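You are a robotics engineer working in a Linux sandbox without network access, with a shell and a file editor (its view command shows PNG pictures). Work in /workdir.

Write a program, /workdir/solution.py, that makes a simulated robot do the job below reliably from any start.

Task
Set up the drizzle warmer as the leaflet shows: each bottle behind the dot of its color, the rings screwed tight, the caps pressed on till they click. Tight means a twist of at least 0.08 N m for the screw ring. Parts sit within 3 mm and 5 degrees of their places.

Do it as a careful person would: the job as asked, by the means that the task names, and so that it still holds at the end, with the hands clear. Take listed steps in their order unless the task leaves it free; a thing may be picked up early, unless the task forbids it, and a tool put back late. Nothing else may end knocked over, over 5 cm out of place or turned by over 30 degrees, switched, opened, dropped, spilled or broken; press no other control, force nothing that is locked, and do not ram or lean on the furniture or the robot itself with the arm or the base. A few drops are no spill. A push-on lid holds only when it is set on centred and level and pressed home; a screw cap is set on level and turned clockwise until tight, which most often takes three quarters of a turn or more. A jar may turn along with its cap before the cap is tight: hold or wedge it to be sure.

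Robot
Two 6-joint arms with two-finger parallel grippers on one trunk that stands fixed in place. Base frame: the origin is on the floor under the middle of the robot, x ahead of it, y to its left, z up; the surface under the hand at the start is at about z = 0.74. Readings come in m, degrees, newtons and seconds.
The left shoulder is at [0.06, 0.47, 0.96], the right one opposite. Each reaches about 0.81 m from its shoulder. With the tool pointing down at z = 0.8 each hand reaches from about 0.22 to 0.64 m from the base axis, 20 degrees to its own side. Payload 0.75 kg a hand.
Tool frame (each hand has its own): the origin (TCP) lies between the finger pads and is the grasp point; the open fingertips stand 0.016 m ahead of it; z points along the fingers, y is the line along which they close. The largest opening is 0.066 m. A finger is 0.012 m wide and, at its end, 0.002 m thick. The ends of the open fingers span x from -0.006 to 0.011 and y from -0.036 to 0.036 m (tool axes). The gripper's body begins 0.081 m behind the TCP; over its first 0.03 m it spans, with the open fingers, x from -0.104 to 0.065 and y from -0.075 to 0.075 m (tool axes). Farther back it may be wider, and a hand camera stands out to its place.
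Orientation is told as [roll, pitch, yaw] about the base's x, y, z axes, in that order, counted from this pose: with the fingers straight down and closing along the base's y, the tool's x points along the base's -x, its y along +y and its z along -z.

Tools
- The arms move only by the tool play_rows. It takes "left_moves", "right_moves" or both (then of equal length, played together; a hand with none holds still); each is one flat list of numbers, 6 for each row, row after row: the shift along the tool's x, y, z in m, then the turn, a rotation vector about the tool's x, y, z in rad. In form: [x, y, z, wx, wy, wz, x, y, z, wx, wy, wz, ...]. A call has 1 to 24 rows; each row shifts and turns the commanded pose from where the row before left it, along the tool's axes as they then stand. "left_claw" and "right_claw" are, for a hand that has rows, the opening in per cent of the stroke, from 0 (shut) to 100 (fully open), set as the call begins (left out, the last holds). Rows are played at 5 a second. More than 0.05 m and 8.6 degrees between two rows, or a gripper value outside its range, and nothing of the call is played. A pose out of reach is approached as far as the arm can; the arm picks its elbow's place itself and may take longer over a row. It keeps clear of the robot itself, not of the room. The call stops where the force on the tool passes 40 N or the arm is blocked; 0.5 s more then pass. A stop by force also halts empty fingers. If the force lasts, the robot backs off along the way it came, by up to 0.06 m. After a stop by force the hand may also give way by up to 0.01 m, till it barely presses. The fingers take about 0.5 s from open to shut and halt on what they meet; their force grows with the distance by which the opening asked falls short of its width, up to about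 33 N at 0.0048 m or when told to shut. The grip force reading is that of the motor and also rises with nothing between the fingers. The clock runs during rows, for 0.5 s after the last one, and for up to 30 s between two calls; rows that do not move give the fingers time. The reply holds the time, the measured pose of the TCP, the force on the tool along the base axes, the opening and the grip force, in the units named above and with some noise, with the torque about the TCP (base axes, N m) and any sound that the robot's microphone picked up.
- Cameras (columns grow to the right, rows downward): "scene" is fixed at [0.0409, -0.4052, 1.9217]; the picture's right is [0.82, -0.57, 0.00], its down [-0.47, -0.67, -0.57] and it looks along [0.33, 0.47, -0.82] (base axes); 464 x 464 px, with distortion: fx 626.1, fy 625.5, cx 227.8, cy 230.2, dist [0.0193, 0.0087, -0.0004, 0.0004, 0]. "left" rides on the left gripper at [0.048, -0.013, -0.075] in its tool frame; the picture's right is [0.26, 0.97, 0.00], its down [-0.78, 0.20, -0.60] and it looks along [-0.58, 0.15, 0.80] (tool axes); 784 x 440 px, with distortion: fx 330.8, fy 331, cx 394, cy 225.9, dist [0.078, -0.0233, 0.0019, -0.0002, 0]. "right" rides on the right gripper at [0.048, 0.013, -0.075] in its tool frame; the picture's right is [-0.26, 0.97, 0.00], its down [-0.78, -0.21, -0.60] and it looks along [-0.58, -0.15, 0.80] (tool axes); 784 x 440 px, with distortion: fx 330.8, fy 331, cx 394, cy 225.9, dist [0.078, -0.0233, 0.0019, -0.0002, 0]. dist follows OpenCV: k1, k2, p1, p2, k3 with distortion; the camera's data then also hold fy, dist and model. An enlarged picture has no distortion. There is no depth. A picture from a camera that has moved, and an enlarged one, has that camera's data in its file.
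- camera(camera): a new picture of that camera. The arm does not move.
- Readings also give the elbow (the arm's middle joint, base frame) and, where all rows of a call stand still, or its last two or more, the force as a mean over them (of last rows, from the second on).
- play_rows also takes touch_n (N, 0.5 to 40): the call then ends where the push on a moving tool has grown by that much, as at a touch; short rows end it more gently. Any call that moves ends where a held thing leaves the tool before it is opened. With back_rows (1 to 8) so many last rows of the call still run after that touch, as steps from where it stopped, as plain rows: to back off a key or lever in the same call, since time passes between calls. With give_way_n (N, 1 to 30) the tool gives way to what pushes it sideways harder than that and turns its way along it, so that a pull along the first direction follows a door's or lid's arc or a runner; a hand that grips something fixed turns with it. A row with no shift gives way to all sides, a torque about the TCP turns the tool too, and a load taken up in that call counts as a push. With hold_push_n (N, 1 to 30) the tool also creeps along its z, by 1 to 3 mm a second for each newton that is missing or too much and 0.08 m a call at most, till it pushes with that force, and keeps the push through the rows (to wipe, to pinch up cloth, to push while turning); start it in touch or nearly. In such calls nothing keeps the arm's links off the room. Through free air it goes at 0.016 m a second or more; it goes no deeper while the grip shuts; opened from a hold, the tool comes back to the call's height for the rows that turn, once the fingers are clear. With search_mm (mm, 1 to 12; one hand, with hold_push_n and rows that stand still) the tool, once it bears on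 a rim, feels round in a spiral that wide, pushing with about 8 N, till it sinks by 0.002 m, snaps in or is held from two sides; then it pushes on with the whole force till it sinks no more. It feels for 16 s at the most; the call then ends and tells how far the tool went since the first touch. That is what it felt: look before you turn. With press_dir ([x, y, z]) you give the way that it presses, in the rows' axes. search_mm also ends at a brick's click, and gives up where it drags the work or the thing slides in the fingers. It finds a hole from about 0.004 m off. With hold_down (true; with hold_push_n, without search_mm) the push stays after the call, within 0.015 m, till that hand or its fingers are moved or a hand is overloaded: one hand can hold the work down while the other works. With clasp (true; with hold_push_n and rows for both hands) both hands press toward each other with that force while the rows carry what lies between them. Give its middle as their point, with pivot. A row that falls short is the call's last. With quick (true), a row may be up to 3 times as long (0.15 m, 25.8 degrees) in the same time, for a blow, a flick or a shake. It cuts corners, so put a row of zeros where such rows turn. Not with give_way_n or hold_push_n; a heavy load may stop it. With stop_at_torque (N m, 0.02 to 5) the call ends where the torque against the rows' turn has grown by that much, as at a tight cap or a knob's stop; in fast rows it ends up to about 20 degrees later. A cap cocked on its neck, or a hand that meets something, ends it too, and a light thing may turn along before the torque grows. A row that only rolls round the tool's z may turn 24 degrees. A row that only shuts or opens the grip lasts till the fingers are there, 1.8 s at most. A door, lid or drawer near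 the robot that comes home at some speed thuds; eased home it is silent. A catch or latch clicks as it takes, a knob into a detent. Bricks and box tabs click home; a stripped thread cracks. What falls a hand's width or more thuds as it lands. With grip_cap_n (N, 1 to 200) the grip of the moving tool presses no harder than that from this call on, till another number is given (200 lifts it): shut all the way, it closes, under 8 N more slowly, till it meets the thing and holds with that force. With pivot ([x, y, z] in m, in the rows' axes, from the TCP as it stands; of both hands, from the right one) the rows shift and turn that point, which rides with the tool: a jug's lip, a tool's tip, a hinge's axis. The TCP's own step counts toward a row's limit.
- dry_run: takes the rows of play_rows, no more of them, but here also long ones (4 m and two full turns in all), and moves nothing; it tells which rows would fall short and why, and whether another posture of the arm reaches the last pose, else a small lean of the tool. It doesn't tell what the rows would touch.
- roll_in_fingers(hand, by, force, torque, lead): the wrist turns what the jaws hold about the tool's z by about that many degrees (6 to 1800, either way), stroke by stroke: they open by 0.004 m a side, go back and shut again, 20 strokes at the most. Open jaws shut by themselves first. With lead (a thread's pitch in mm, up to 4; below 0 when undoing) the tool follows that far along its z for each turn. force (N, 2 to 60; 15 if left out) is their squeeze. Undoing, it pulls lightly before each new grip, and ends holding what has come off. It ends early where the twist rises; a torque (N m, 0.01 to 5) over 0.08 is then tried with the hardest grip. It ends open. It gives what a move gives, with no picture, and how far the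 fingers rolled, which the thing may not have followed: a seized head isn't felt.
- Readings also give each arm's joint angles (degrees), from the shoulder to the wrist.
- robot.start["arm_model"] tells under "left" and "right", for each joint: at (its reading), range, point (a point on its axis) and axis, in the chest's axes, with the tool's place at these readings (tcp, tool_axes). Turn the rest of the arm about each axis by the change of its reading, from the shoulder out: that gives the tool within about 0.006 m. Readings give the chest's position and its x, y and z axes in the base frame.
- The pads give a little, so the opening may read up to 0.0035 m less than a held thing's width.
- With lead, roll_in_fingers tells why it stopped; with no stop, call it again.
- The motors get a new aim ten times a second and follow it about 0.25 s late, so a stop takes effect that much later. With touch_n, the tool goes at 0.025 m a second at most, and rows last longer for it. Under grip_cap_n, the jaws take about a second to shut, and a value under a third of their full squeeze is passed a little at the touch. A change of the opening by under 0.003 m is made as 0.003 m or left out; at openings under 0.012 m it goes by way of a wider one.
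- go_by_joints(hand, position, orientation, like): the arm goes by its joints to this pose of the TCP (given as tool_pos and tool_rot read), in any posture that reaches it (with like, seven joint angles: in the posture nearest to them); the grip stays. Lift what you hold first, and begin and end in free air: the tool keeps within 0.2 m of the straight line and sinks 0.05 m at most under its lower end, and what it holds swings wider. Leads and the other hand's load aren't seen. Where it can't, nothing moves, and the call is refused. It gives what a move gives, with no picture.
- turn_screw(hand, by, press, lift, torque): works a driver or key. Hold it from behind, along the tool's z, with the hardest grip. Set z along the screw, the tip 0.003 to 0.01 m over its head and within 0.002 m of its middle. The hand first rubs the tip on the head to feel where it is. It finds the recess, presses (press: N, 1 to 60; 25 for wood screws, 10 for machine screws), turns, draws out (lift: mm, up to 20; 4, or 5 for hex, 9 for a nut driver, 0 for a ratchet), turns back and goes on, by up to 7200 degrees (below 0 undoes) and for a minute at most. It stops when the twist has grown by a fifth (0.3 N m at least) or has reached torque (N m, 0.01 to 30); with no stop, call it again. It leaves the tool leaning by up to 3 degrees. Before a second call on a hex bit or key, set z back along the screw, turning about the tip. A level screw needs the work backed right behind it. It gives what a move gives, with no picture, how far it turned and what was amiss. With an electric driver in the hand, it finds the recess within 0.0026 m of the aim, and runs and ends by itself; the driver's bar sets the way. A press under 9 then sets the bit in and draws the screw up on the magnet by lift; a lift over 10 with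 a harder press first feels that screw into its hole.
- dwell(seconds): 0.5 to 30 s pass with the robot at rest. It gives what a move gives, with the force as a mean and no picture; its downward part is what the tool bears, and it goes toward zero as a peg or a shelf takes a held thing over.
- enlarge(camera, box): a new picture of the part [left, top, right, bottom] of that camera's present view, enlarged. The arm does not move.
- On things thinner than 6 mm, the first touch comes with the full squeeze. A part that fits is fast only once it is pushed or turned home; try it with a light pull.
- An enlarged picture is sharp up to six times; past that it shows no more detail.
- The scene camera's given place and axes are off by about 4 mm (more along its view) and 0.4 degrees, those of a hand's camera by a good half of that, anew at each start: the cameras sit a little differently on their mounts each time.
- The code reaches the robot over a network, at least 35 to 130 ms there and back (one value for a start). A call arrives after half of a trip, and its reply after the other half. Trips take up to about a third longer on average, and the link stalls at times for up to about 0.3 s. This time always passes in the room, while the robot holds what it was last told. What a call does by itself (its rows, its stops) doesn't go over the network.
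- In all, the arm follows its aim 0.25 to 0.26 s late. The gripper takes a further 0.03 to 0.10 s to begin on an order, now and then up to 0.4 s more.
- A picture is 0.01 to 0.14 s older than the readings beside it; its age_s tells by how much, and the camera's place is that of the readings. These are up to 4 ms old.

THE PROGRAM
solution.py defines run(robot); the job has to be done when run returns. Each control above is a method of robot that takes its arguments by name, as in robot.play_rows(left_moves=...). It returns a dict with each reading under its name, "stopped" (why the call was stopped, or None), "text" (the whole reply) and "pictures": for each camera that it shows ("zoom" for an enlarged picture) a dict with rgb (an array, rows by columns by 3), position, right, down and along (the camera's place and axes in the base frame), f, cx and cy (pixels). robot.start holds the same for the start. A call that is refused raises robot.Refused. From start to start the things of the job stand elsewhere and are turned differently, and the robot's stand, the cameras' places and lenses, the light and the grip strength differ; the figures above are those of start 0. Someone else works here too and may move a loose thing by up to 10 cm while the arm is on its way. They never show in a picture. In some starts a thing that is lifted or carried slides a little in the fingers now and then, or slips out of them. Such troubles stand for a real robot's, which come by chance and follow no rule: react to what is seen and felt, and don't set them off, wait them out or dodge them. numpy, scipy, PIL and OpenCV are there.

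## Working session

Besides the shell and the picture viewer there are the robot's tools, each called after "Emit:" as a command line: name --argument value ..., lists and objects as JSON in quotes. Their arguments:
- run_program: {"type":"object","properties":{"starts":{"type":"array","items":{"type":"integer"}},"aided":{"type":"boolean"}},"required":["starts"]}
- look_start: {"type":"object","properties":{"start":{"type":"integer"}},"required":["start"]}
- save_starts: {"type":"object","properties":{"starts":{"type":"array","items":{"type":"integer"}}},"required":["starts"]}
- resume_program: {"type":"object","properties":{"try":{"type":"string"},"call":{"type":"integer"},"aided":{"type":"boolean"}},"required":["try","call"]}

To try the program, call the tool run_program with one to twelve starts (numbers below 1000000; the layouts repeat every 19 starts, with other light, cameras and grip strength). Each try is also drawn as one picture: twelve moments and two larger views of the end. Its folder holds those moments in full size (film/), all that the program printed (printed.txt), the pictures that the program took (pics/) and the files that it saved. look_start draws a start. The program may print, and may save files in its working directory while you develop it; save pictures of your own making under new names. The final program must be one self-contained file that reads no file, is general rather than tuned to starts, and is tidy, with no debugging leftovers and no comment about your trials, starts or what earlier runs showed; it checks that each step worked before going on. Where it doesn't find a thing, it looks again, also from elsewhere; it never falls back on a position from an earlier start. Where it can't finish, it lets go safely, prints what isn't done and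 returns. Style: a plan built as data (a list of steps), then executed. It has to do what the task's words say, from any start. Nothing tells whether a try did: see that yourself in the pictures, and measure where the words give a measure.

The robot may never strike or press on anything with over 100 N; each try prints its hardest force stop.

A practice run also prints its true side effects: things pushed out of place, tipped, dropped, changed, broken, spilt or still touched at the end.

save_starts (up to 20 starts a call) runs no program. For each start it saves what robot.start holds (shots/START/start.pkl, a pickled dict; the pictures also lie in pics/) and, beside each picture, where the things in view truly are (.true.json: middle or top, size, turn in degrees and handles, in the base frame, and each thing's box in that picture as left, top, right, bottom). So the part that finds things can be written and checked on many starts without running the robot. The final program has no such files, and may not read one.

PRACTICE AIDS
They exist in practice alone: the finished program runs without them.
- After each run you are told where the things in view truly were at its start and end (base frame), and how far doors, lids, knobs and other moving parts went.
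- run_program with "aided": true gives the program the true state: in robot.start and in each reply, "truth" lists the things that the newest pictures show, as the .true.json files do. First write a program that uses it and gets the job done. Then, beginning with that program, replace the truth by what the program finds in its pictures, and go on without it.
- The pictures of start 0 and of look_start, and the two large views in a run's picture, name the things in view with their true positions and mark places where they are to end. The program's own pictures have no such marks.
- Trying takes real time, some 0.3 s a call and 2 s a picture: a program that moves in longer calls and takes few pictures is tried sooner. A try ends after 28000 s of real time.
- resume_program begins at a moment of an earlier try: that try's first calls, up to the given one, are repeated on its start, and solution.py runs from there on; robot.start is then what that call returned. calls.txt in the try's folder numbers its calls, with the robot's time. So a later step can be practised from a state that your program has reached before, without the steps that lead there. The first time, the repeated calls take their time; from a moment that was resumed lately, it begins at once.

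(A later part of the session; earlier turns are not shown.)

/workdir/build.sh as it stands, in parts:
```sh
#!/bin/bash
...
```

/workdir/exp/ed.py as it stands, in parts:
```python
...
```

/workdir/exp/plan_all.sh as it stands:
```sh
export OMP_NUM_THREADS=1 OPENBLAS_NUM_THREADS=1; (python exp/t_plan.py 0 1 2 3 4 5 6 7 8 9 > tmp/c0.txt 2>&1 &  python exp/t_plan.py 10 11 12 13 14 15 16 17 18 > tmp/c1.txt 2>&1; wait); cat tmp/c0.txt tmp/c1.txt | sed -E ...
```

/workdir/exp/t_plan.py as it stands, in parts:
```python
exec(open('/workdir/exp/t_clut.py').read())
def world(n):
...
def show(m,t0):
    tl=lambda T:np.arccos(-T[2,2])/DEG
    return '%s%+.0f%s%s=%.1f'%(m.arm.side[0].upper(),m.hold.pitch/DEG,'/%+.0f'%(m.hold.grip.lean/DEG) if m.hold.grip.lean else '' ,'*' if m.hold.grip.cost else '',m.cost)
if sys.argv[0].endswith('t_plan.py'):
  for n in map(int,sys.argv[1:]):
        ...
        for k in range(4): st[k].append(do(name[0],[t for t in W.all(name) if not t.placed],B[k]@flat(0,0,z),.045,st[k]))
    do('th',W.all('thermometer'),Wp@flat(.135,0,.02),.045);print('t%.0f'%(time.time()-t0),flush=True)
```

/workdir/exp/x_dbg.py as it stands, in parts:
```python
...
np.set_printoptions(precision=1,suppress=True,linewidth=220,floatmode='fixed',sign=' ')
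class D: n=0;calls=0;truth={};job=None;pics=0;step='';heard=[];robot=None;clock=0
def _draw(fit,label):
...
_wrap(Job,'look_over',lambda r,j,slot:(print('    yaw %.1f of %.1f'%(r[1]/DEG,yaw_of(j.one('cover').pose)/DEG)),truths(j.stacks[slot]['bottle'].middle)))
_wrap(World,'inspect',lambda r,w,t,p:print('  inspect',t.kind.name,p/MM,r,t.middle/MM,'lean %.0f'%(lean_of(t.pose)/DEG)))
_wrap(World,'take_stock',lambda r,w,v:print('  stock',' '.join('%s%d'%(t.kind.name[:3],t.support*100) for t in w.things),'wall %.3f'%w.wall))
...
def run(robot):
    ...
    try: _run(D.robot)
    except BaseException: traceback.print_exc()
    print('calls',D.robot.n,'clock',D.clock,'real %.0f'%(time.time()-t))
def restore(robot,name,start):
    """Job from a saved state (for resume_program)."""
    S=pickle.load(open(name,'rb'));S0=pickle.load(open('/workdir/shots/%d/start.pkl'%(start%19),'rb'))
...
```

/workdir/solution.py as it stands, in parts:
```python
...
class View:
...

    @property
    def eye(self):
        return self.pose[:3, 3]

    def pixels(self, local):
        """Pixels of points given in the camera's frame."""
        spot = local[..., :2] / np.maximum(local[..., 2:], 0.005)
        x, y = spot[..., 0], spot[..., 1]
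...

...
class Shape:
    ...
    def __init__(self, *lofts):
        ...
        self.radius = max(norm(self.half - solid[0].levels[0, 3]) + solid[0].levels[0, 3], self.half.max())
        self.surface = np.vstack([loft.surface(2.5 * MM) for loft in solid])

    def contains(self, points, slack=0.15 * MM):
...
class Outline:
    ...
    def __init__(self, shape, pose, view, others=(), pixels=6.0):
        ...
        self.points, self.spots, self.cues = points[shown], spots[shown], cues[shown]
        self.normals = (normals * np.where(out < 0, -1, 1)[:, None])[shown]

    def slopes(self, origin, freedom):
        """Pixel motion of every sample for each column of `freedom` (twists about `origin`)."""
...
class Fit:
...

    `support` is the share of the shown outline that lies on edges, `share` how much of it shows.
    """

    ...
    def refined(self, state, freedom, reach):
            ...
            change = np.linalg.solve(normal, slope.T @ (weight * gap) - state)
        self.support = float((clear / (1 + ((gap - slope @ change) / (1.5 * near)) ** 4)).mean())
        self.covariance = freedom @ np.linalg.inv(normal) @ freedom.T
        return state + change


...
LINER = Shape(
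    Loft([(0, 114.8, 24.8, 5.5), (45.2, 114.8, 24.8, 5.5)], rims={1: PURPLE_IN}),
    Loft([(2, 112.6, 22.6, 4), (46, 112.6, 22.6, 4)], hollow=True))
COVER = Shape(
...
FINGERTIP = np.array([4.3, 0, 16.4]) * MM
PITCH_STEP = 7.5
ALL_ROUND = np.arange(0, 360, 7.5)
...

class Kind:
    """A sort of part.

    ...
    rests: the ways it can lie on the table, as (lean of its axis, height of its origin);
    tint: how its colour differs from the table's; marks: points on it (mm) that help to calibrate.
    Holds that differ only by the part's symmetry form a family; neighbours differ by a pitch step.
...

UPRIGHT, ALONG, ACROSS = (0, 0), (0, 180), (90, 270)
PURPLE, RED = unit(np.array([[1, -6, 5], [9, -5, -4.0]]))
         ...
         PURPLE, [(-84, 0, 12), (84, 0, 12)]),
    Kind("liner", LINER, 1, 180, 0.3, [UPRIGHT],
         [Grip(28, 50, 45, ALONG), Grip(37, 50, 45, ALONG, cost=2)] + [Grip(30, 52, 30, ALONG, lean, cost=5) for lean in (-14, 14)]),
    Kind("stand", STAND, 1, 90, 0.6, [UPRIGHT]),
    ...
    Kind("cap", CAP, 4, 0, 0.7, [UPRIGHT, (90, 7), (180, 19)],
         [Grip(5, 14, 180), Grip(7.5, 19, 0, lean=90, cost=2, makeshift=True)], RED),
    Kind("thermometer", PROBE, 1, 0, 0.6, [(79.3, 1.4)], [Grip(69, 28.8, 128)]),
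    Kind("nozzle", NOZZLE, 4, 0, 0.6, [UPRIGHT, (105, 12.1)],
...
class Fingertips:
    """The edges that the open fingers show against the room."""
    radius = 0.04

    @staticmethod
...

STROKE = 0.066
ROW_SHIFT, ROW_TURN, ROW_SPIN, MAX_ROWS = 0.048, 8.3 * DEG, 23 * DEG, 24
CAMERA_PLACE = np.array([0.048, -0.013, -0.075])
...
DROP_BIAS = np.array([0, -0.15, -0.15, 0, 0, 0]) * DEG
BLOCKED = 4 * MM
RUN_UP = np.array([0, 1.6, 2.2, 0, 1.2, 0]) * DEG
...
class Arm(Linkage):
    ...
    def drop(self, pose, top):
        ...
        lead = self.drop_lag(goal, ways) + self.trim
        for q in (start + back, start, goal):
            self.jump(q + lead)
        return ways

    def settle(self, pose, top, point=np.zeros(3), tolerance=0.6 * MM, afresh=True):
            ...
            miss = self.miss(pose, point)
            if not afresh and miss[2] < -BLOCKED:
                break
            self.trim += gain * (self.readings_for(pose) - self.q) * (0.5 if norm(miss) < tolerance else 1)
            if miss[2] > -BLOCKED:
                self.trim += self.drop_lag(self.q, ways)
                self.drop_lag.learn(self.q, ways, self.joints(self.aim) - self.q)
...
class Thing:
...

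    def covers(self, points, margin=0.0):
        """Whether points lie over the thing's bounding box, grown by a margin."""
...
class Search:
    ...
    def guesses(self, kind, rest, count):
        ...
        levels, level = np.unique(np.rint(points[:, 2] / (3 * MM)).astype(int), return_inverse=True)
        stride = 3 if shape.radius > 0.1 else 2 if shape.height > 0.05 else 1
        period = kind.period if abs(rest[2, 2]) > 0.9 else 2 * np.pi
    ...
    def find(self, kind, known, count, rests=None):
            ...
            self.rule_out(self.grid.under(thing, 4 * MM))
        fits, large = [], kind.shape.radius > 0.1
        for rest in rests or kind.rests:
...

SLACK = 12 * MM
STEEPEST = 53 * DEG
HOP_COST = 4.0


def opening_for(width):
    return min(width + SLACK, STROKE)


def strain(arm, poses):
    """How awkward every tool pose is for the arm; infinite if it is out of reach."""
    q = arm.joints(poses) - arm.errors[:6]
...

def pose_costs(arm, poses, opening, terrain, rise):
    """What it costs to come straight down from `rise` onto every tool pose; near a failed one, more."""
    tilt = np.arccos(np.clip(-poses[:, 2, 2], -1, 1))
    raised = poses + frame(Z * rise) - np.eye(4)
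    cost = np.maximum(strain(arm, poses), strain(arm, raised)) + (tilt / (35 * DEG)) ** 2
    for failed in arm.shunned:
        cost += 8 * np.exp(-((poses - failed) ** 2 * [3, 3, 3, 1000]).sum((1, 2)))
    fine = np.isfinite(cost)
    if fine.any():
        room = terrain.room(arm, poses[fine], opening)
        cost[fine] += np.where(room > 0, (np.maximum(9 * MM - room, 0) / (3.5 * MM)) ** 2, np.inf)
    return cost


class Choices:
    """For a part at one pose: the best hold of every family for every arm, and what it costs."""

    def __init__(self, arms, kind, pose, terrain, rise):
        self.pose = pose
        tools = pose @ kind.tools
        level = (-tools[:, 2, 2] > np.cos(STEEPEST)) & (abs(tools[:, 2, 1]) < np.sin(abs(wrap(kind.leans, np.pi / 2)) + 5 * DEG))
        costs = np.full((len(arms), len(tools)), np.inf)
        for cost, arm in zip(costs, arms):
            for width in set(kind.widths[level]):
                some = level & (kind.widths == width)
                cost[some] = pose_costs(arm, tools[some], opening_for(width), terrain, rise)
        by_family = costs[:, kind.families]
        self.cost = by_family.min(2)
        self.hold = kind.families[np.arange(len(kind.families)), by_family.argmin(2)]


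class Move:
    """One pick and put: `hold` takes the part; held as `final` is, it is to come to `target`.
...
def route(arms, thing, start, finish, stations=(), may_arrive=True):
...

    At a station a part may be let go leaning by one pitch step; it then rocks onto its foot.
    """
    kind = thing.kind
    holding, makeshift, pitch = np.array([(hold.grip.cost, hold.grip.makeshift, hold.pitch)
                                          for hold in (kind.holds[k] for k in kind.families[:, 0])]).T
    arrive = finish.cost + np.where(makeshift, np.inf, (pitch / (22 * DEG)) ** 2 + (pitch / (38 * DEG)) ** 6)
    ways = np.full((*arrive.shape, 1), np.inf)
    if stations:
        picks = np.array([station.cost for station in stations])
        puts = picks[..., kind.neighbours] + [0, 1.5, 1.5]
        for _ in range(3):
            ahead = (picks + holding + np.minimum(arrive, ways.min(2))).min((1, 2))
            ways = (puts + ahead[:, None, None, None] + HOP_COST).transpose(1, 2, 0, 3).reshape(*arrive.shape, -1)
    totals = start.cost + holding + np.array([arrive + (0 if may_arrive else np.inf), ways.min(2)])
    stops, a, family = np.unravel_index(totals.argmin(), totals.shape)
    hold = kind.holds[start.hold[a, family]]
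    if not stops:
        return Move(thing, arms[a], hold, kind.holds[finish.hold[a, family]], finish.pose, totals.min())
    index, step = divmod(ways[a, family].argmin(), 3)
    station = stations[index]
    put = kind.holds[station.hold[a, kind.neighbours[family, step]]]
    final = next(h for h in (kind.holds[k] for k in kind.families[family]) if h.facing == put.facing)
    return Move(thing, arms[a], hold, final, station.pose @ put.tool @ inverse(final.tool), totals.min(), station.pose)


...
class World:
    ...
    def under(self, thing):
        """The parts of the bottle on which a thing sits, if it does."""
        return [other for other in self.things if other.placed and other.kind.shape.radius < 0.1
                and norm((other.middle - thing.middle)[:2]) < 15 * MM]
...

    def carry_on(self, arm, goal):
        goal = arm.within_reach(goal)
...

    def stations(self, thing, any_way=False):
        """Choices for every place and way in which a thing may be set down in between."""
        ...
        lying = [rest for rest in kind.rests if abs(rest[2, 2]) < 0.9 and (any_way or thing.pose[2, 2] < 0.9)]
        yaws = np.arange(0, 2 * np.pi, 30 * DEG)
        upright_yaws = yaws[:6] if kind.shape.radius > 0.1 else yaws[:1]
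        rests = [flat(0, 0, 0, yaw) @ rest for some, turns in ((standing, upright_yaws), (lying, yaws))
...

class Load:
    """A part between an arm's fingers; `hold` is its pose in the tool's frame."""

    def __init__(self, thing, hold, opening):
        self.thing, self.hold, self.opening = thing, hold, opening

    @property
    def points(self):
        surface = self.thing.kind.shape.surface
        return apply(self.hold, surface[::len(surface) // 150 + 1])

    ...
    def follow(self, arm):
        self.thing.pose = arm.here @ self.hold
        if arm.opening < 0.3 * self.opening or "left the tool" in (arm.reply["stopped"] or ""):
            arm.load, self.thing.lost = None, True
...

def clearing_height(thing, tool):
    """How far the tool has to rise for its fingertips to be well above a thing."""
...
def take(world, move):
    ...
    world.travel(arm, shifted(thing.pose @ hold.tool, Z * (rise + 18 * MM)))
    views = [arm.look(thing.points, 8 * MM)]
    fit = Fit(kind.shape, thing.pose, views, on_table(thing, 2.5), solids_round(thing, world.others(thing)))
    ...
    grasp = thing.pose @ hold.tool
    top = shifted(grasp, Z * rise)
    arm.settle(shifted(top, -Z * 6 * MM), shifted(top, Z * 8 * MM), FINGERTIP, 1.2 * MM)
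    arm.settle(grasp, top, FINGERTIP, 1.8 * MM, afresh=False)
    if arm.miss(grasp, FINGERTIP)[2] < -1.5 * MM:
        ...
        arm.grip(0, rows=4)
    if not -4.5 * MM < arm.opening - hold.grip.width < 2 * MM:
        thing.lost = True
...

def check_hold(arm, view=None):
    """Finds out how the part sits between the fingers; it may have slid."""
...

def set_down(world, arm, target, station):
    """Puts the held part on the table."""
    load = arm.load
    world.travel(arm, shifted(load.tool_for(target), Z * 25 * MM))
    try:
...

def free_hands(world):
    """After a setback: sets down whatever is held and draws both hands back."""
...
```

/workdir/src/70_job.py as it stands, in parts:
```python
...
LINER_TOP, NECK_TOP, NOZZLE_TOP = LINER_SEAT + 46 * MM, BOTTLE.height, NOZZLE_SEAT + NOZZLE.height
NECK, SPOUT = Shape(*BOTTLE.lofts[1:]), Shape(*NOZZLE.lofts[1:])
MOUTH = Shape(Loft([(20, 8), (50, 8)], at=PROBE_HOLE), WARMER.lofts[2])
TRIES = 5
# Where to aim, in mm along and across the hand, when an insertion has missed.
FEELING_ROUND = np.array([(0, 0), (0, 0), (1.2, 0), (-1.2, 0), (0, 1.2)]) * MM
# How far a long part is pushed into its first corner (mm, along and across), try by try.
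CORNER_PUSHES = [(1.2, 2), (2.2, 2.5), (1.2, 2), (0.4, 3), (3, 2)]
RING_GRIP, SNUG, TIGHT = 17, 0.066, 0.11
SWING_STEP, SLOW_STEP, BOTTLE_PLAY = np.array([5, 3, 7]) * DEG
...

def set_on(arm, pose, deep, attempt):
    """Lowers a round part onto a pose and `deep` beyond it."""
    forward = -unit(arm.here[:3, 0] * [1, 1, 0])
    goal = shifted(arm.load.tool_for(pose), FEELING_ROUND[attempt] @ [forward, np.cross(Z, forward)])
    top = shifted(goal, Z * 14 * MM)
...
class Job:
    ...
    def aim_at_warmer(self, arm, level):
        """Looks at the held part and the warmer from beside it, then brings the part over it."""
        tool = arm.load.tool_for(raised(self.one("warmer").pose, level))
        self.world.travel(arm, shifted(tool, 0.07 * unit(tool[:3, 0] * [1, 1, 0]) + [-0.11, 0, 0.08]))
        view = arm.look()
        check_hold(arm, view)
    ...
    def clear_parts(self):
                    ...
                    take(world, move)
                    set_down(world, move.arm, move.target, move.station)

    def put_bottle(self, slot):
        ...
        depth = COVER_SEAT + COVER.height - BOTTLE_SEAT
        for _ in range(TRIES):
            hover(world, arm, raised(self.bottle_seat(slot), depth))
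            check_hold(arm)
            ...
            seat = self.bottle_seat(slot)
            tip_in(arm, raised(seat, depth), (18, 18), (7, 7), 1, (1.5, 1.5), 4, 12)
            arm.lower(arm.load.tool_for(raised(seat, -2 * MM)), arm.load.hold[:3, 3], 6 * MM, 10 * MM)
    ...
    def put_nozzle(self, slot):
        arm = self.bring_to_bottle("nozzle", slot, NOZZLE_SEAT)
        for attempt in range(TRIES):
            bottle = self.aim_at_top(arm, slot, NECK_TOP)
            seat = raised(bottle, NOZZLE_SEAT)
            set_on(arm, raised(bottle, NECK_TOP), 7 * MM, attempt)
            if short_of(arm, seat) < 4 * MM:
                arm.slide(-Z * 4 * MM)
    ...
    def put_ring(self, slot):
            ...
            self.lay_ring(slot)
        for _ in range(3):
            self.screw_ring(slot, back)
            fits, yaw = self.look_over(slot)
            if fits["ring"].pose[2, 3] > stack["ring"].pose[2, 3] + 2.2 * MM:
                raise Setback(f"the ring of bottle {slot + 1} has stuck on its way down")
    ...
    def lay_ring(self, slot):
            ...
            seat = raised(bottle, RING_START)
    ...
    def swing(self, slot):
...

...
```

View /workdir/tmp/m1.png

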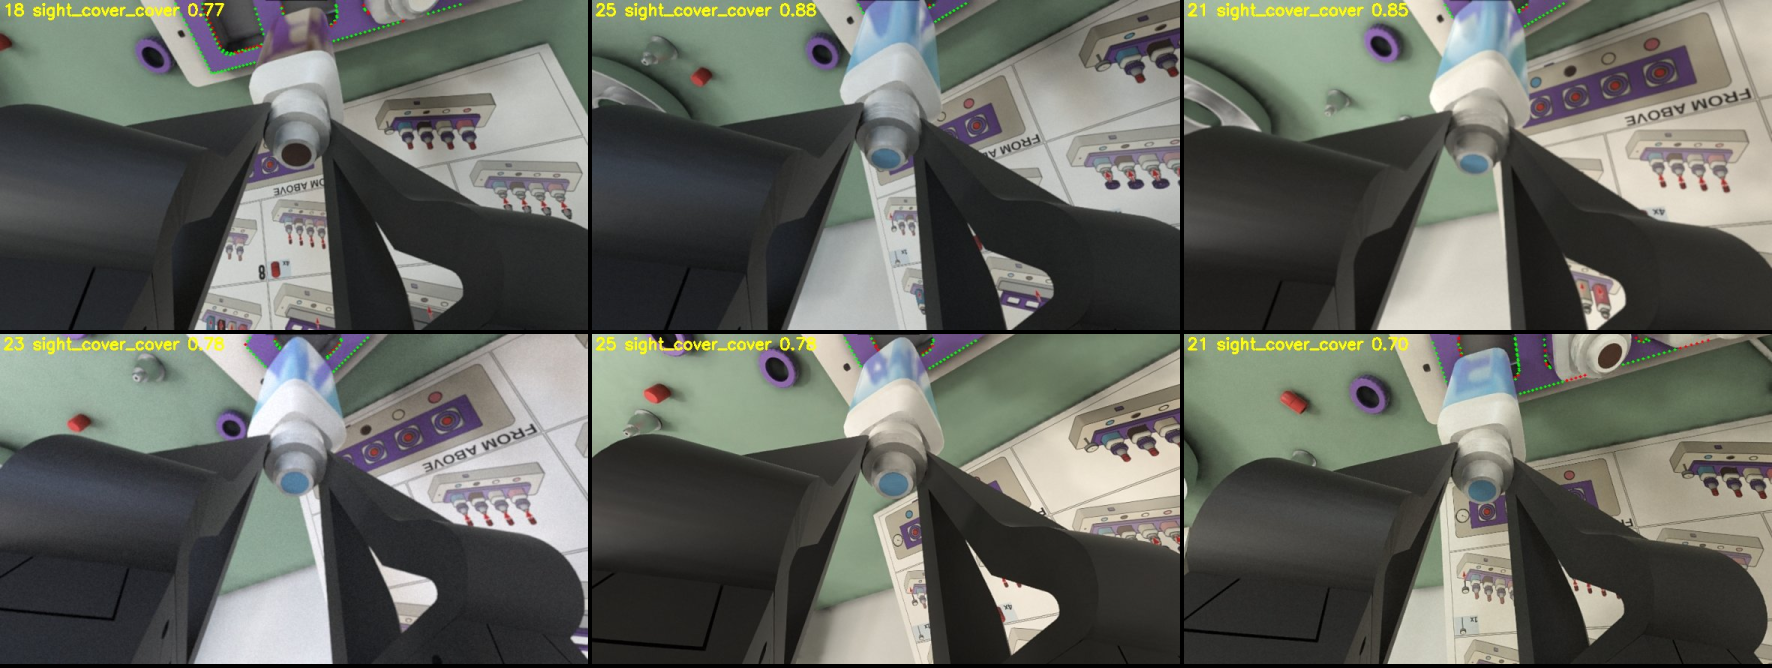

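```bash
cd /workdir && cp -r src tmp/src_ctx8 && cat > tmp/e1.py <<'EOF'
exec(open('/workdir/exp/ed.py').read())
# shapes
sub('26','''        self.surface = np.vstack([loft.surface(2.5 * MM) for loft in solid])
''','''        self.long = self.radius > 0.1
        self.surface = np.vstack([loft.surface(2.5 * MM) for loft in solid])
''')
sub('26','''        self.normals = (normals * np.where(out < 0, -1, 1)[:, None])[shown]
''','''        self.normals = (normals * np.where(out < 0, -1, 1)[:, None])[shown]
        self.crosswise = shape.long & (abs(outward[shown, 0]) > 0.9)
''')
sub('26','''        self.support = float((clear / (1 + ((gap - slope @ change) / (1.5 * near)) ** 4)).mean())
''','''        match = clear / (1 + ((gap - slope @ change) / (1.5 * near)) ** 4)
        crosswise = match[np.concatenate([o.crosswise for o in self.outlines])]
        self.support = float(min(match.mean(), 2 * crosswise.mean() if len(crosswise) > 5 else 1))
''')
sub('26','''    `support` is the share of the shown outline that lies on edges, `share` how much of it shows.
''','''    `support` is the share of the shown outline that lies on edges; a long shape's ends have to agree too.
    `share` tells how much of the outline shows.
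''')
# parts
sub('27','''    Loft([(0, 114.8, 24.8, 5.5), (45.2, 114.8, 24.8, 5.5)], rims={1: PURPLE_IN}),
    Loft([(2, 112.6, 22.6, 4), (46, 112.6, 22.6, 4)], hollow=True))''','''    Loft([(0, 114.8, 24.8, 5.5), (45.6, 114.8, 24.8, 5.5)]),
    Loft([(2, 112.5, 22.2, 3.2), (45.6, 112.5, 22.2, 3.2)], hollow=True, rims={1: DARK_IN}))''')
cut('27','PITCH_STEP = 7.5','class Kind:','''STROKE, SLACK = 66 * MM, 12 * MM
PITCH_STEP = 7.5
ALL_ROUND = np.arange(0, 360, 7.5)


def opening_for(width):
    return min(width + SLACK, STROKE)


class Grip:
    """Where the fingers take a part (mm, degrees): their tips `height` above its foot and `aside` from
    its middle, where it is `width` wide. The tool may face `facings` in the part's frame, pitch about
    its closing line by up to `pitch`, and lean across that line by `leans`. A `makeshift` serves only
    to move the part. What is pinched by a thin wall comes into line with the fingers.
    """

    def __init__(self, height, width, pitch, facings=ALL_ROUND, leans=(0,), aside=0, cost=0.0, makeshift=False):
        self.height, self.width, self.aside, self.pinch = height * MM, width * MM, aside * MM, width < 4
        self.opening = opening_for(self.width + SLACK * self.pinch)
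        self.pitches = np.arange(-(pitch // PITCH_STEP), pitch // PITCH_STEP + 1) * PITCH_STEP
        self.facings, self.leans, self.cost, self.makeshift = facings, leans, cost, makeshift


class Hold:
    """A grip at one facing, lean and pitch; `tool` is the tool's pose in the part's frame."""

    def __init__(self, grip, facing, lean, pitch):
        self.grip, self.facing, self.pitch = grip, facing * DEG, pitch * DEG
        axes = turn(X * lean * DEG) @ turn(-Y * self.pitch) @ DOWN
        tips = Y * grip.aside + Z * (grip.height + (2 + 4 * abs(np.sin(self.pitch))) * MM) + axes[:, 2] * 2 * MM
        self.tool = flat(0, 0, 0, self.facing) @ frame(tips - axes @ FINGERTIP, axes)
        self.cost = grip.cost + grip.pinch * (lean / 25) ** 2


''')
cut('27','    tint: how its colour differs','UPRIGHT, ALONG','''    tint: how its colour differs from the table's; marks: points on it (mm) that help to calibrate;
    pitch: the one at which it is best held for putting it in place.
    Holds that differ only by the part's symmetry form a family. Its neighbours differ by a pitch step,
    and it is `shut` into another one if the part turns as the fingers close.
    """

    def __init__(self, name, shape, count, period, sure, rests, grips=(), tint=None, marks=(), pitch=0):
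        self.name, self.shape, self.count, self.period, self.sure = name, shape, count, period * DEG, sure
        self.tint, self.marks, self.pitch = tint, np.array(marks) * MM, pitch * DEG
        self.rests = [frame((-np.sin(lean * DEG) * shape.height / 2, 0, lift * MM), turn(Y * lean * DEG))
                      for lean, lift in rests]
        self.holds, members = [], {}
        for grip in grips:
            for facing, lean, pitch in itertools.product(grip.facings, grip.leans, grip.pitches):
                members.setdefault((grip, facing % period if period else 0, lean, pitch), []).append(len(self.holds))
                self.holds.append(Hold(grip, facing, lean, pitch))
        self.tools = np.array([hold.tool for hold in self.holds])
        self.openings = np.array([hold.grip.opening for hold in self.holds])
        self.families = np.array(list(members.values()))
        order = {family: index for index, family in enumerate(members)}
        self.neighbours = np.array([[order.get((*family[:3], family[3] + step * PITCH_STEP), index) for step in (0, -1, 1)]
                                    for family, index in order.items()])
        self.shut = np.array([order[grip, facing, 0 if grip.pinch else lean, pitch] for grip, facing, lean, pitch in order])


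''')
sub('27','''    Kind("liner", LINER, 1, 180, 0.3, [UPRIGHT],
         [Grip(28, 50, 45, ALONG), Grip(37, 50, 45, ALONG, cost=2)] + [Grip(30, 52, 30, ALONG, lean, cost=5) for lean in (-14, 14)]),''','''    Kind("liner", LINER, 1, 180, 0.6, [UPRIGHT],
         [Grip(28, 50, 45, ALONG), Grip(37, 50, 45, ALONG, cost=2), Grip(35, 52, 30, ALONG, (-14, 14), cost=5),
          *[Grip(34, 2.5, 30, ALONG, range(-45, 46, 15), aside, 4, True) for aside in (-23.6, 23.6)]]),''')
sub('27','Grip(7.5, 19, 0, lean=90, cost=2','Grip(7.5, 19, 0, leans=[90], cost=2')
sub('27','[Grip(69, 28.8, 128)]),','[Grip(69, 28.8, 128)], pitch=20),')
sub('27','    radius = 0.04\n','    radius, long = 0.04, False\n')
sub('30','STROKE = 0.066\n','')
# arm
sub('30','''        for q in (start + back, start, goal):
            self.jump(q + lead)
        return ways
''','''        if not (self.jump(start + back + lead) and self.jump(start + lead)):
            raise Setback(f"the {self.side} arm has met something: {self.reply['stopped']}")
        self.jump(goal + lead)
        return ways
''')
sub('30','''            if not afresh and miss[2] < -BLOCKED:
                break
''','''            if not afresh and miss[2] < -BLOCKED:
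                break
            if norm(miss) > ASTRAY or self.reply["stopped"]:
                raise Setback(f"the {self.side} arm does not get where it should")
''')
sub('30','BLOCKED = 4 * MM','BLOCKED, ASTRAY = 4 * MM, 20 * MM')
# things
sub('46','''    def covers(self, points''','''    @property
    def at_rest(self):
        """Whether it lies flat on the table."""
        return any(abs(self.pose[2, 2] - rest[2, 2]) < 0.03 and abs(self.pose[2, 3] - TABLE - rest[2, 3]) < 3 * MM
                   for rest in self.kind.rests)

    def covers(self, points''')
sub('46','stride = 3 if shape.radius > 0.1 else','stride = 3 if shape.long else')
sub('46','fits, large = [], kind.shape.radius > 0.1','fits, large = [], kind.shape.long')
# routes
cut('55','SLACK = 12 * MM','def strain','''STEEPEST = 53 * DEG
HOP_COST = 4.0


def way_out(kind, pose):
    """The direction in which the open fingers slide off a part."""
    return pose[:3, 2] if kind.shape.long else Z


''')
cut('55','def pose_costs','class Move:','''def pose_costs(arm, poses, opening, terrain, rise):
    """What it costs to come from the offset `rise` onto every tool pose; near a failed one, more."""
    tilt = np.arccos(np.clip(-poses[:, 2, 2], -1, 1))
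    before = poses + frame(rise) - np.eye(4)
    cost = np.maximum(strain(arm, poses), strain(arm, before)) + (tilt / (35 * DEG)) ** 2
    for failed in arm.shunned:
        cost += 8 * np.exp(-((poses - failed) ** 2 * [3, 3, 3, 1000]).sum((1, 2)))
    fine = np.isfinite(cost)
    if fine.any():
        room = np.min([terrain.room(arm, some[fine], opening) for some in [poses] + [before] * (norm(rise[:2]) > 5 * MM)], 0)
        cost[fine] += np.where(room > 0, (np.maximum(9 * MM - room, 0) / (3.5 * MM)) ** 2, np.inf)
    return cost


class Choices:
    """For a part at one pose: the best hold of every family for every arm, and what it costs."""

    def __init__(self, arms, kind, pose, terrain, rise):
        self.pose = pose
        tools = pose @ kind.tools
        level = (-tools[:, 2, 2] > np.cos(STEEPEST)) & (kind.shape.long | (abs(tools[:, 2, 1]) < np.sin(5 * DEG)))
        costs = np.full((len(arms), len(tools)), np.inf)
        for cost, arm in zip(costs, arms):
            for opening in set(kind.openings[level]):
                some = level & (kind.openings == opening)
                cost[some] = pose_costs(arm, tools[some], opening, terrain, way_out(kind, pose) * rise)
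        by_family = costs[:, kind.families]
        self.cost = by_family.min(2)
        self.hold = kind.families[np.arange(len(kind.families)), by_family.argmin(2)]


''')
cut('55','    kind = thing.kind\n    holding','',"""    kind = thing.kind
    holding, makeshift, pitch = np.array([(hold.cost, hold.grip.makeshift, hold.pitch - kind.pitch)
                                          for hold in (kind.holds[k] for k in kind.families[:, 0])]).T
    arrive = finish.cost + np.where(makeshift, np.inf, (pitch / (22 * DEG)) ** 2 + (np.minimum(abs(pitch), 53 * DEG) / (38 * DEG)) ** 6)
    ways = np.full((*arrive.shape, 1), np.inf)
    if stations:
        picks = np.array([station.cost for station in stations])
        puts = picks[..., kind.neighbours[kind.shut]] + [0, 1.5, 1.5]
        for _ in range(3):
            ahead = (picks + holding + np.minimum(arrive, ways.min(2))).min((1, 2))
            ways = (puts + ahead[:, None, None, None] + HOP_COST).transpose(1, 2, 0, 3).reshape(*arrive.shape, -1)
    totals = start.cost + holding + np.array([arrive + (0 if may_arrive and thing.at_rest else np.inf), ways.min(2)])
    stops, a, family = np.unravel_index(totals.argmin(), totals.shape)
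    hold = kind.holds[start.hold[a, family]]
    if not stops:
        return Move(thing, arms[a], hold, kind.holds[finish.hold[a, family]], finish.pose, totals.min())
    index, step = divmod(ways[a, family].argmin(), 3)
    station, family = stations[index], kind.shut[family]
    put = kind.holds[station.hold[a, kind.neighbours[family, step]]]
    final = next(h for h in (kind.holds[k] for k in kind.families[family]) if h.facing == put.facing)
    return Move(thing, arms[a], hold, final, station.pose @ put.tool @ inverse(final.tool), totals.min(), station.pose)
""")
sub('55','''    At a station a part may be let go leaning by one pitch step; it then rocks onto its foot.
''','''    At a station a part may be let go leaning by one pitch step; it then rocks onto its foot.
    A part that does not lie flat on the table is always set down there first.
''')
# world
sub('60','other.placed and other.kind.shape.radius < 0.1','other.placed and not other.kind.shape.long')
sub('60','yaws[:6] if kind.shape.radius > 0.1 else','yaws[:6] if kind.shape.long else')
cut('60','    def stations(self','        yaws = np.arange(0, 2 * np.pi, 30','''    def stations(self, thing):
        """Choices for every place and way in which a thing may be set down in between."""
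        kind, terrain = thing.kind, self.terrain([thing])
        standing = [rest for rest in kind.rests if rest[2, 2] > 0.9]
        lying = [rest for rest in kind.rests if abs(rest[2, 2]) < 0.9 and thing.pose[2, 2] < 0.9]
''')
sub('60','''    def carry_on(self, arm, goal):''','''    def stand_off(self, arm, pose, back, rise):
        """Holds the part short of a pose and well clear of everything, so that the camera sees both."""
        tool, terrain = arm.load.tool_for(pose), self.terrain()
        goals = [arm.within_reach(shifted(tool, back * unit(tool[:3, 0] * [1, 1, 0]) + rise + Z * more))
                 for more in np.arange(0, 0.2, 0.015)]
        self.travel(arm, next((goal for goal in goals if terrain.passable(arm, goal[None])), goals[-1]))

    def carry_on(self, arm, goal):''')
# handling
cut('65','class Load:','    @property','''class Load:
    """A part between an arm's fingers; `hold` is its pose in the tool's frame.

    `refuge` tells where it can be set down: the pose to let go of it in, and the one it then takes.
    """

    def __init__(self, thing, hold, opening, refuge):
        self.thing, self.hold, self.opening, self.refuge = thing, hold, opening, refuge

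''')
sub('65','arm.opening < 0.3 * self.opening or','arm.opening < 0.4 * self.opening - 1.2 * MM or')
cut('65','def clearing_height','    views = [arm.look(thing.points','''def clearing_height(thing, tool, way=Z):
    """How far the tool has to draw back for its fingertips to be well clear of a thing."""
    return max(((thing.points - apply(tool, FINGERTIP)) @ way).max() + 10 * MM, 18 * MM)


def take(world, move):
    """Goes to a part, looks whether it is still there, and picks it up."""
    arm, thing, hold, kind = move.arm, move.thing, move.hold, move.thing.kind
    out = way_out(kind, thing.pose)
    rise = clearing_height(thing, thing.pose @ hold.tool, out)
    arm.grip(hold.grip.opening)
    world.travel(arm, shifted(thing.pose @ hold.tool, out * (rise + 18 * MM)))
''')
sub('65','''    top = shifted(grasp, Z * rise)
    arm.settle(shifted(top, -Z * 6 * MM), shifted(top, Z * 8 * MM), FINGERTIP, 1.2 * MM)
''','''    top = shifted(grasp, out * rise)
    arm.shunned.append(grasp)
    arm.settle(shifted(top, -out * 6 * MM), shifted(top, out * 8 * MM), FINGERTIP, 1.2 * MM)
''')
cut('65','    if not -4.5 * MM < arm.opening','def check_hold','''    if not -4.5 * MM < arm.opening - hold.grip.width < 2 * MM + SLACK * hold.grip.pinch:
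        thing.lost = True
        raise Setback(f"the fingers did not {'close on' if arrived else 'get down beside'} the {kind.name}")
    arm.shunned.pop()
    offset = arm.miss(grasp, FINGERTIP) @ arm.here[:3, :3] * [1, 0, 1]
    taken = grasp @ inverse(move.final.tool)
    arm.load = Load(thing, shifted(inverse(move.final.tool), offset), min(arm.opening, hold.grip.width),
                    (taken, taken) if move.station is None else (move.target, move.station))
    arm.lift(20 * MM)


''')
cut('65','def set_down','    world.travel(arm, shifted(load.tool_for(target)','''def set_down(world, arm):
    """Puts the held part on the table."""
    load, (target, station) = arm.load, arm.load.refuge
''')
sub('65','        set_down(world, move.arm, move.target, move.station)','        set_down(world, move.arm)')
sub('70','set_down(world, move.arm, move.target, move.station)','set_down(world, move.arm)')
cut('65','def free_hands','','''def leave_here(arm):
    """Lowers the held part onto whatever is under it."""
    thing = arm.load.thing
    arm.lower(shifted(arm.here, Z * (TABLE - thing.points[:, 2].min())), FINGERTIP, 6 * MM, 8 * MM)
    let_go(arm)
    thing.lost = True


def free_hands(world, anywhere=False):
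    """After a setback: sets down whatever is held and draws both hands back."""
    for arm in world.arms:
        if not arm.load and not arm.parked:
            arm.rest()
            arm.grip(opening_for(arm.opening), rows=2)
            arm.lift(40 * MM)
    for arm in world.arms:
        if arm.load and anywhere:
            leave_here(arm)
        elif arm.load:
            arm.lift(50 * MM)
            set_down(world, arm)
''')
sub('90','''    for _ in range(3):
        try:
            free_hands(job.world)
''','''    for anywhere in (False, False, True, True):
        try:
            free_hands(job.world, anywhere)
''')
# job
sub('70','''FEELING_ROUND = np.array([(0, 0), (0, 0), (1.2, 0), (-1.2, 0), (0, 1.2)]) * MM
''','''FEELING_ROUND = [(0, 0), (0, 0), (1.2, 0), (-1.2, 0), (0, 1.2)]
PECKS = [[(0, 0), (2.5, 0), (-2.5, 0)], [(0, 2.2), (0, -2.2), (0, 0)], [(5, 0), (-5, 0), (2.5, 2.5)],
         [(-2.5, -2.5), (2.5, -2.5), (-2.5, 2.5)]]
''')
sub('70','TRIES = 5\n','')
sub('70','''def set_on(arm, pose, deep, attempt):
    """Lowers a round part onto a pose and `deep` beyond it."""
''','''def set_on(arm, pose, deep, aim):
    """Lowers a round part onto a pose, off it by `aim`, and `deep` beyond it."""
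''')
sub('70','FEELING_ROUND[attempt] @ [forward, np.cross(Z, forward)])','np.dot(aim, [forward, np.cross(Z, forward)]) * MM)')
s=open('/workdir/src/70_job.py').read()
s=s.replace('''        for attempt in range(TRIES):
            bottle = self.aim_at_top''','''        for aim in FEELING_ROUND:
            bottle = self.aim_at_top''').replace(' * MM, attempt)\n            if short_of(arm, seat)',' * MM, aim)\n            if short_of(arm, seat)').replace('28 * MM, attempt)','28 * MM, aim)').replace('5 * MM, attempt)','5 * MM, aim)')
open('/workdir/src/70_job.py','w').write(s)
cut('70','        tool = arm.load.tool_for(raised(self.one("warmer").pose, level))','        view = arm.look()','''        self.world.stand_off(arm, raised(self.one("warmer").pose, level), 0.07, np.array([-0.11, 0, 0.08]))
''')
cut('70','        for _ in range(TRIES):\n            hover(world, arm, raised(self.bottle_seat','            tip_in(arm, raised(seat, depth)','''        for push in BOTTLE_PUSHES:
            world.stand_off(arm, raised(self.bottle_seat(slot), depth), 0.055, Z * 0.03)
            check_hold(arm)
            self.sight_cover([arm.look()])
            seat = self.bottle_seat(slot)
            world.travel(arm, arm.load.tool_for(raised(seat, depth + 0.028)))
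''')
sub('70','(7, 7), 1, (1.5, 1.5), 4, 12)','(7, 7), 1, push, 4, 12)')
sub('70','''# How far a long part is pushed into its first corner (mm, along and across), try by try.
CORNER_PUSHES = [(1.2, 2), (2.2, 2.5), (1.2, 2), (0.4, 3), (3, 2)]
''','''# How far a boxy part is pushed into its first corner (mm, along and across), try by try.
CORNER_PUSHES = [(1.2, 2), (2.2, 2.5), (1.2, 2), (0.4, 3), (3, 2)]
BOTTLE_PUSHES = [(1.5, 1.5), (1.5, 1.5), (2.5, 2.5), (0.7, 0.7)]
''')
sub('70','opening_for(2 * RING.radius), terrain, 0.02)','opening_for(2 * RING.radius), terrain, Z * 0.02)')
cut('70','    def put_thermometer','','''    def aim_at_hole(self, arm):
        """Looks at the held thermometer and at its hole; returns the pose of the hole's mouth."""
        mouth = self.one("warmer").pose @ PROBE_MOUTH
        self.world.stand_off(arm, mouth, 0.045, Z * 0.02)
        check_hold(arm)
        warmer = self.sight_warmer([arm.look()])
        view = arm.look((warmer @ PROBE_MOUTH)[:3, 3], 20 * MM)
        fit = Fit(MOUTH, warmer, [view], freedoms((1, 1, 0.2)), self.solids())
        mouth = (fit.pose if fit.support > 0.6 else warmer) @ PROBE_MOUTH
        self.world.travel(arm, arm.load.tool_for(raised(mouth, 0.02)))
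        return mouth

    def put_thermometer(self):
        world, depth = self.world, WARMER_TOP - PROBE_SEAT
        arm = bring(world, world.all("thermometer"), raised(self.one("warmer").pose @ PROBE_MOUTH, -depth), 0.045)
        for aims in PECKS:
            mouth = self.aim_at_hole(arm)
            seat = raised(mouth, -depth)
            for aim in aims:
                set_on(arm, mouth, 6 * MM, aim)
                if short_of(arm, mouth) < -3.5 * MM:
                    arm.lower(arm.load.tool_for(raised(seat, -3 * MM)), arm.load.hold[:3, 3], 6 * MM, 6 * MM)
                    break
                arm.lift(0.012)
            if seated(arm, seat):
                probe = self.finish(arm, seat)
                views = world.examine(probe.middle + Z * 0.02, 0.04)
                check_seat(probe, Fit(PROBE, seat, views, freedoms((1, 1, 3), (2, 2, 0)), self.solids([probe])))
                return
            arm.lift(0.02 - short_of(arm, mouth))
        raise Setback("the thermometer does not go into its hole")
''')
sub('70','NECK, SPOUT =','PROBE_MOUTH = flat(PROBE_HOLE[0] * MM, PROBE_HOLE[1] * MM, WARMER_TOP)\nNECK, SPOUT =')
# diagnostics into log.txt
sub('exp/x_dbg.py','class D: n=0','''import builtins
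_log=open('log.txt','a',buffering=1)
def print(*a,**k): builtins.print(*a,**k,file=_log)
traceback.print_exc=lambda: print(traceback.format_exc())
class D: n=0''')
sub('exp/x_dbg.py',"""_wrap(World,'inspect',""","""def _keep(views,name): pickle.dump(dict(views=[dict({k:x for k,x in v.__dict__.items() if k not in('arm','cache')},tint=v.arm.table_tint) for v in views],truth=D.truth),open(name,'wb'))
_wrap(World,'examine',lambda r,*a,**k:setattr(D,'views',r))
_wrap(World,'inspect',lambda r,w,t,p:r or _keep(D.views,'inspect_%d.pkl'%D.robot.n))
_wrap(World,'inspect',""")
sub('exp/x_dbg.py',"""    except BaseException: traceback.print_exc()
    print('calls',D.robot.n,'clock',D.clock,'real %.0f'%(time.time()-t))
def restore""","""    except BaseException: traceback.print_exc()
    print('calls',D.robot.n,'clock',D.clock,'real %.0f'%(time.time()-t));builtins.print(open('log.txt').read().split('\\n')[-3][:150])
def restore""")
sub('exp/t_plan.py',"'/%+.0f'%(m.hold.grip.lean/DEG) if m.hold.grip.lean else ''","'/%d'%(m.hold.grip.width/MM) if m.hold.grip.cost else ''")
sub('exp/t_plan.py',"Wp@flat(.135,0,.02)","Wp@flat(.135,0,.016)")
EOF
python tmp/e1.py && grep -n "TRIES\|attempt" src/70_job.py; ./build.sh exp/x_dbg.py && python -c "
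import ast;ast.parse(open('solution.py').read())" && time bash exp/plan_all.sh
```

```text
0 lin:L+0=1.2 cov:L+0=0.9 CLEAR noz L-7=6.4 r:L+22/32*=14.2>L+7=0.2 c:R+52=10.8>L+7=0.2 th:L+52=6.5 t8
1 lin:L+0=1.3 cov:L+0/18*=2.6 r:L+22=4.7 c:R-45=11.9>L+22=2.0 th:L-90=9.5>R+38=4.2 t11
2 lin:L+7/52*=8.9 cov:L+15/18*=4.7 b:L+30=4.5 n:R+38=12.7>L+30=4.0 r:R+22=10.1>L+30=4.4 c:R+38=11.7>L+22=2.8 c:R-45=13.8>L+30=4.1 th:L-82=11.0>L+45=6.9 t8
3 lin:L+0=1.1 cov:L+0/18*=2.9 n:R-7=4.6>L+0=0.1 c:R-90=14.8>R+52=10.7>L+15=1.2 th:L+98=8.9>R+38=4.1 t11
4 lin:L+0=1.5 cov:L+0/18*=2.3 r:L+22/32*=14.0>L+7=0.4 c:L-45=13.8>L+7=0.5 th:L-82=10.8>L+45=6.0 t9
5 lin:L+0=1.5 cov:L+0/18*=2.5 n:R-22=5.4>L+0=0.1 r:L-7=0.4 c:R-45=9.9>L+0=0.0 th:L+38=4.4 t10
6 lin:L+0=2.2 cov:L+0=1.3 CLEAR noz L-15=7.8 c:R-0/19*=19.2>R+52=9.9>L+7=0.4 th:L+82=9.1>L+38=4.9 t11
7 lin:L+0=1.7 cov:L+0=1.3 n:L+30=4.9 r:R+38=9.5>L+7=0.7 c:R+98=13.8>L-45=9.5>L+7=0.2 c:R+105=15.4>L-45=10.3>L+15=0.9 th:L+38=7.3 t12
8 lin:L+0=1.6 cov:L-7/18*=2.5 c:R+82=14.9>L-45=9.2>L+0=0.0 th:L+75=8.4>L+38=4.3 t9
9 lin:L+0=1.0 cov:L+0/18*=2.4 c:R+98=14.6>L-45=10.0>L+7=0.5 th:L+98=12.0>R+38=4.1 t13
Traceback (most recent call last):
  File "/workdir/exp/t_plan.py", line 15, in <module>
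    W,V=world(n);W.match_colours(V);Wp=W.all('warmer')[0].pose;t0=time.time()
        ~~~~~^^^
  File "/workdir/exp/t_plan.py", line 3, in world
    A,V,T,P=loadn(n);W=World.__new__(World);W.arms=list(A.values());W.things=T;import os
            ~~~~~^^^
  File "<string>", line 3, in loadn
  File "<string>", line 12, in views
TypeError: tuple indices must be integers or slices, not str
real	1m59.371s
user	1m58.831s
sys	0m1.262s
```

```bash
cd /workdir && head -16 exp/calall.py | cut -c1-260; ls runs/*start10/log.pkl
```

```text
exec(open('/workdir/exp/dev.py').read())
import time
class Rb: pass
def raw(n):
    return pickle.load(open(glob.glob(f'/workdir/runs/0[23][089]_start{n}/log.pkl')[-1] if n>1 else f'/workdir/runs/028_start{n}/log.pkl','rb'))
def truths(D):
    T={}
    for l in D['log']:
        for t in l['r2']['truth']: T[t['name'],tuple(t['centre'])]=t
    return list(T.values())
def views(D,errs=None):
    r=Rb();r.start=D['start'];A={h:Arm(r,h) for h in('left','right')};V=[]
    if errs:
        for h in A: A[h].errors=errs[h]
    for l in D['log']:
        a=A[l['h']];a.read(l['r']);V.append(View(l['pic'],a))
runs/029_start10/log.pkl
runs/038_start10/log.pkl
```

```bash
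cd /workdir && sed -i "s#glob.glob(f'/workdir/runs/0\[23\]\[089\]_start{n}/log.pkl')\[-1\]#sorted(glob.glob(f'/workdir/runs/02[89]_start{n}/log.pkl')+glob.glob(f'/workdir/runs/030_start{n}/log.pkl'))[-1]#" exp/calall.py && cat > exp/t_lin5.py <<'EOF'
exec(open('/workdir/exp/t_clut.py').read())
for n in map(int,sys.argv[1:]):
    A,V,T,P=loadn(n);old=[t for t in T if t.kind.name=='liner'][0]
    S=Search(V,AREA);F=S.find(KINDS['liner'],[t for t in T if t.kind.name in('warmer','cover')],2)
    d=difference(F[0].pose,old.pose);print(n,[round(t.support,2) for t in F],d[:3]/MM,'%.2f'%(wrap(d[5],np.pi)/DEG),[round(Fit(t.kind.shape,t.pose,best_views(V,t.middle,5),on_table(t,1.5),solids_round(t,T)).support,2) for t in T[:2]],flush=True)
EOF
export OMP_NUM_THREADS=1 OPENBLAS_NUM_THREADS=1; (python exp/t_plan.py 10 11 12 13 14 15 16 17 18 | sed -E 's/ [bnrc]:L\+[0-9]+=[0-3]\.[0-9]//g; s/ [nrc]:R\+[0-9]+=[4-8]\.[0-9]>L\+[0-9]+=[0-3]\.[0-9]//g; s/ wall.*lin:/ lin:/' > tmp/c1.txt 2>&1 &  python exp/t_lin5.py $(seq 0 18) > tmp/c0.txt 2>&1; wait); cat tmp/c1.txt tmp/c0.txt
```

```text
10 lin:L+0=1.5 cov:L+0/18*=2.4 r:L-22=3.8 th:L+38=4.7 t11
11 lin:L+0=1.7 cov:L+0=1.4 b:L-15=2.2 n:L+30=5.5 n:R+45=11.6>L+15=1.0 r:L-180=inf c:R-0/19*=20.7>R+52=10.7>L+15=1.3 th:L-75=10.5>L+45=5.9 t10
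12 lin:L+0=1.6 cov:L+0/18*=2.5 r:L-22=3.8 c:R-45=13.7>L+15=1.0 th:L+98=9.0>R+38=4.3 t12
13 lin:L+15/50*=4.5 cov:L-7=2.9 n:L-158=inf r:L-30=6.6 r:R+30=9.5>L+22=2.2 c:R+30=9.3>L+22=2.3 th:L+105=12.5>L+45=6.0 t11
14 lin:L+0=2.2 cov:L+0/18*=2.3 CLEAR noz L+15/8*=8.6 r:L-7=1.4 c:R-7=4.6>L+0=0.1 th:L+38=5.3 t9
15 lin:L+30=7.2 cov:L+22/18*=5.2 b:L+38=7.6 n:R+30=13.8>L+38=6.9 r:L+22=4.0 r:R+15=9.0>L+22=4.2 r:R+22=15.0>L+38=9.4 c:R+38=11.9>L+30=3.9 c:R-68=19.3>L-45=12.2 th:L-128=inf t10
16 lin:L+0=1.1 cov:L+0/18*=2.2 CLEAR noz L-7=6.1 c:L+30=4.5 c:R+98=13.6>L-45=9.4>L+0=0.0 th:L+75=8.3>L+38=4.3 t10
17 lin:L+0=1.1 cov:L-7/18*=2.5 r:L-7=2.0 r:L+30=5.2 c:R-90=13.7>R+52=9.4>L+0=0.0 c:R+52=10.2>L+7=0.2 th:L+38=5.9 t9
18 lin:L+0=1.2 cov:L+0=0.9 r:L+30=4.7 r:R+45=10.6>L+7=0.5 th:L-90=9.4>L+38=4.9 t10
0 [0.96] [-0.20  0.17 -0.30] -0.03 [0.94, 0.84]
1 [0.96, 0.29] [-0.39 -0.06 -0.38] 0.16 [0.95, 0.89]
2 [0.92] [-0.09  0.09 -0.39] 0.01 [0.94, 0.78]
3 [0.88, 0.15] [-0.35  0.97 -0.22] 0.15 [0.95, 0.85]
4 [0.85, 0.28] [-0.62 -0.50 -0.33] -0.00 [0.92, 0.83]
5 [0.92, 0.31] [-0.42  0.45 -0.38] 0.24 [0.91, 0.86]
6 [0.94] [-0.20 -0.01 -0.29] -0.01 [0.96, 0.81]
7 [0.94] [-0.20  0.35 -0.28] 0.01 [0.92, 0.83]
8 [0.94, 0.58] [-0.24  0.03 -0.33] -0.00 [0.96, 0.88]
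9 [0.9] [-0.28 -0.01 -0.27] 0.02 [0.95, 0.84]
10 [0.97] [-0.70  0.26 -0.26] 0.24 [0.9, 0.83]
11 [0.93, 0.35] [-0.30 -0.35 -0.49] 0.11 [0.88, 0.8]
12 [0.93] [-0.27 -0.26 -0.36] -0.06 [0.97, 0.89]
13 [0.9] [ 0.09 -0.12 -0.26] -0.01 [0.93, 0.84]
14 [0.9] [-0.00  0.31 -0.33] 0.00 [0.95, 0.78]
15 [0.92, 0.41] [-0.28  0.01 -0.32] 0.07 [0.91, 0.82]
16 [0.93] [-0.31 -0.14 -0.31] -0.02 [0.96, 0.86]
17 [0.96] [-0.21 -0.13 -0.36] 0.03 [0.96, 0.87]
18 [0.94] [-0.33  0.02 -0.47] -0.08 [0.93, 0.79]
```

```bash
cd /workdir && sed -i 's/Kind("liner", LINER, 1, 180, 0.6,/Kind("liner", LINER, 1, 180, 0.72,/' src/27_parts.py && cat > exp/t_map.py <<'EOF'
exec(open('/workdir/exp/t_plan.py').read().split("if sys.argv[0].endswith('t_plan.py')")[0])
ims=[]
for n in map(int,sys.argv[1:]):
    W,V=world(n);T=W.terrain();h=T.layers[...,0].astype(np.float32)
    im=cv2.applyColorMap(np.clip(np.sqrt(h/250)*255,0,255).astype(np.uint8),cv2.COLORMAP_TURBO)[...,::-1].copy();im[h==0]=40
    for a in W.arms:
        r,c=((a.shoulder[:2]-AREA.low)/AREA.cell)[::-1]
        for rad in(.6,.65,.7,.75): cv2.circle(im,(int(c),int(r)),int(rad/AREA.cell),(150,150,150),1)
    im=im[130:700,100:][::-1].copy();cv2.putText(im,str(n),(5,20),0,.7,(255,255,255),2);ims.append(cv2.resize(im,None,fx=1.35,fy=1.35))
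    print(n,[(t.kind.name[:3],(t.middle[:2]/MM).round().astype(int).tolist()) for t in W.things if t.middle[0]>.55],'yaw %.0f'%(yaw_of(W.all('warmer')[0].pose)/DEG))
sheet(ims,1800)
EOF
python exp/t_map.py 11 13 15
```

```text
11 [('war', [577, 257]), ('rin', [630, 52]), ('cap', [641, -108]), ('noz', [555, 54]), ('noz', [613, -15])] yaw -82
13 [('war', [587, 199]), ('bot', [585, 501]), ('rin', [652, -130]), ('cap', [605, -91]), ('cap', [671, -177]), ('the', [682, 447]), ('noz', [690, 146]), ('sta', [591, 429])] yaw -92
15 [('war', [636, 195]), ('rin', [591, -111]), ('cap', [674, -151]), ('cap', [644, -197]), ('the', [692, 463]), ('noz', [573, -200]), ('noz', [587, -46]), ('sta', [589, 424])] yaw -81
```

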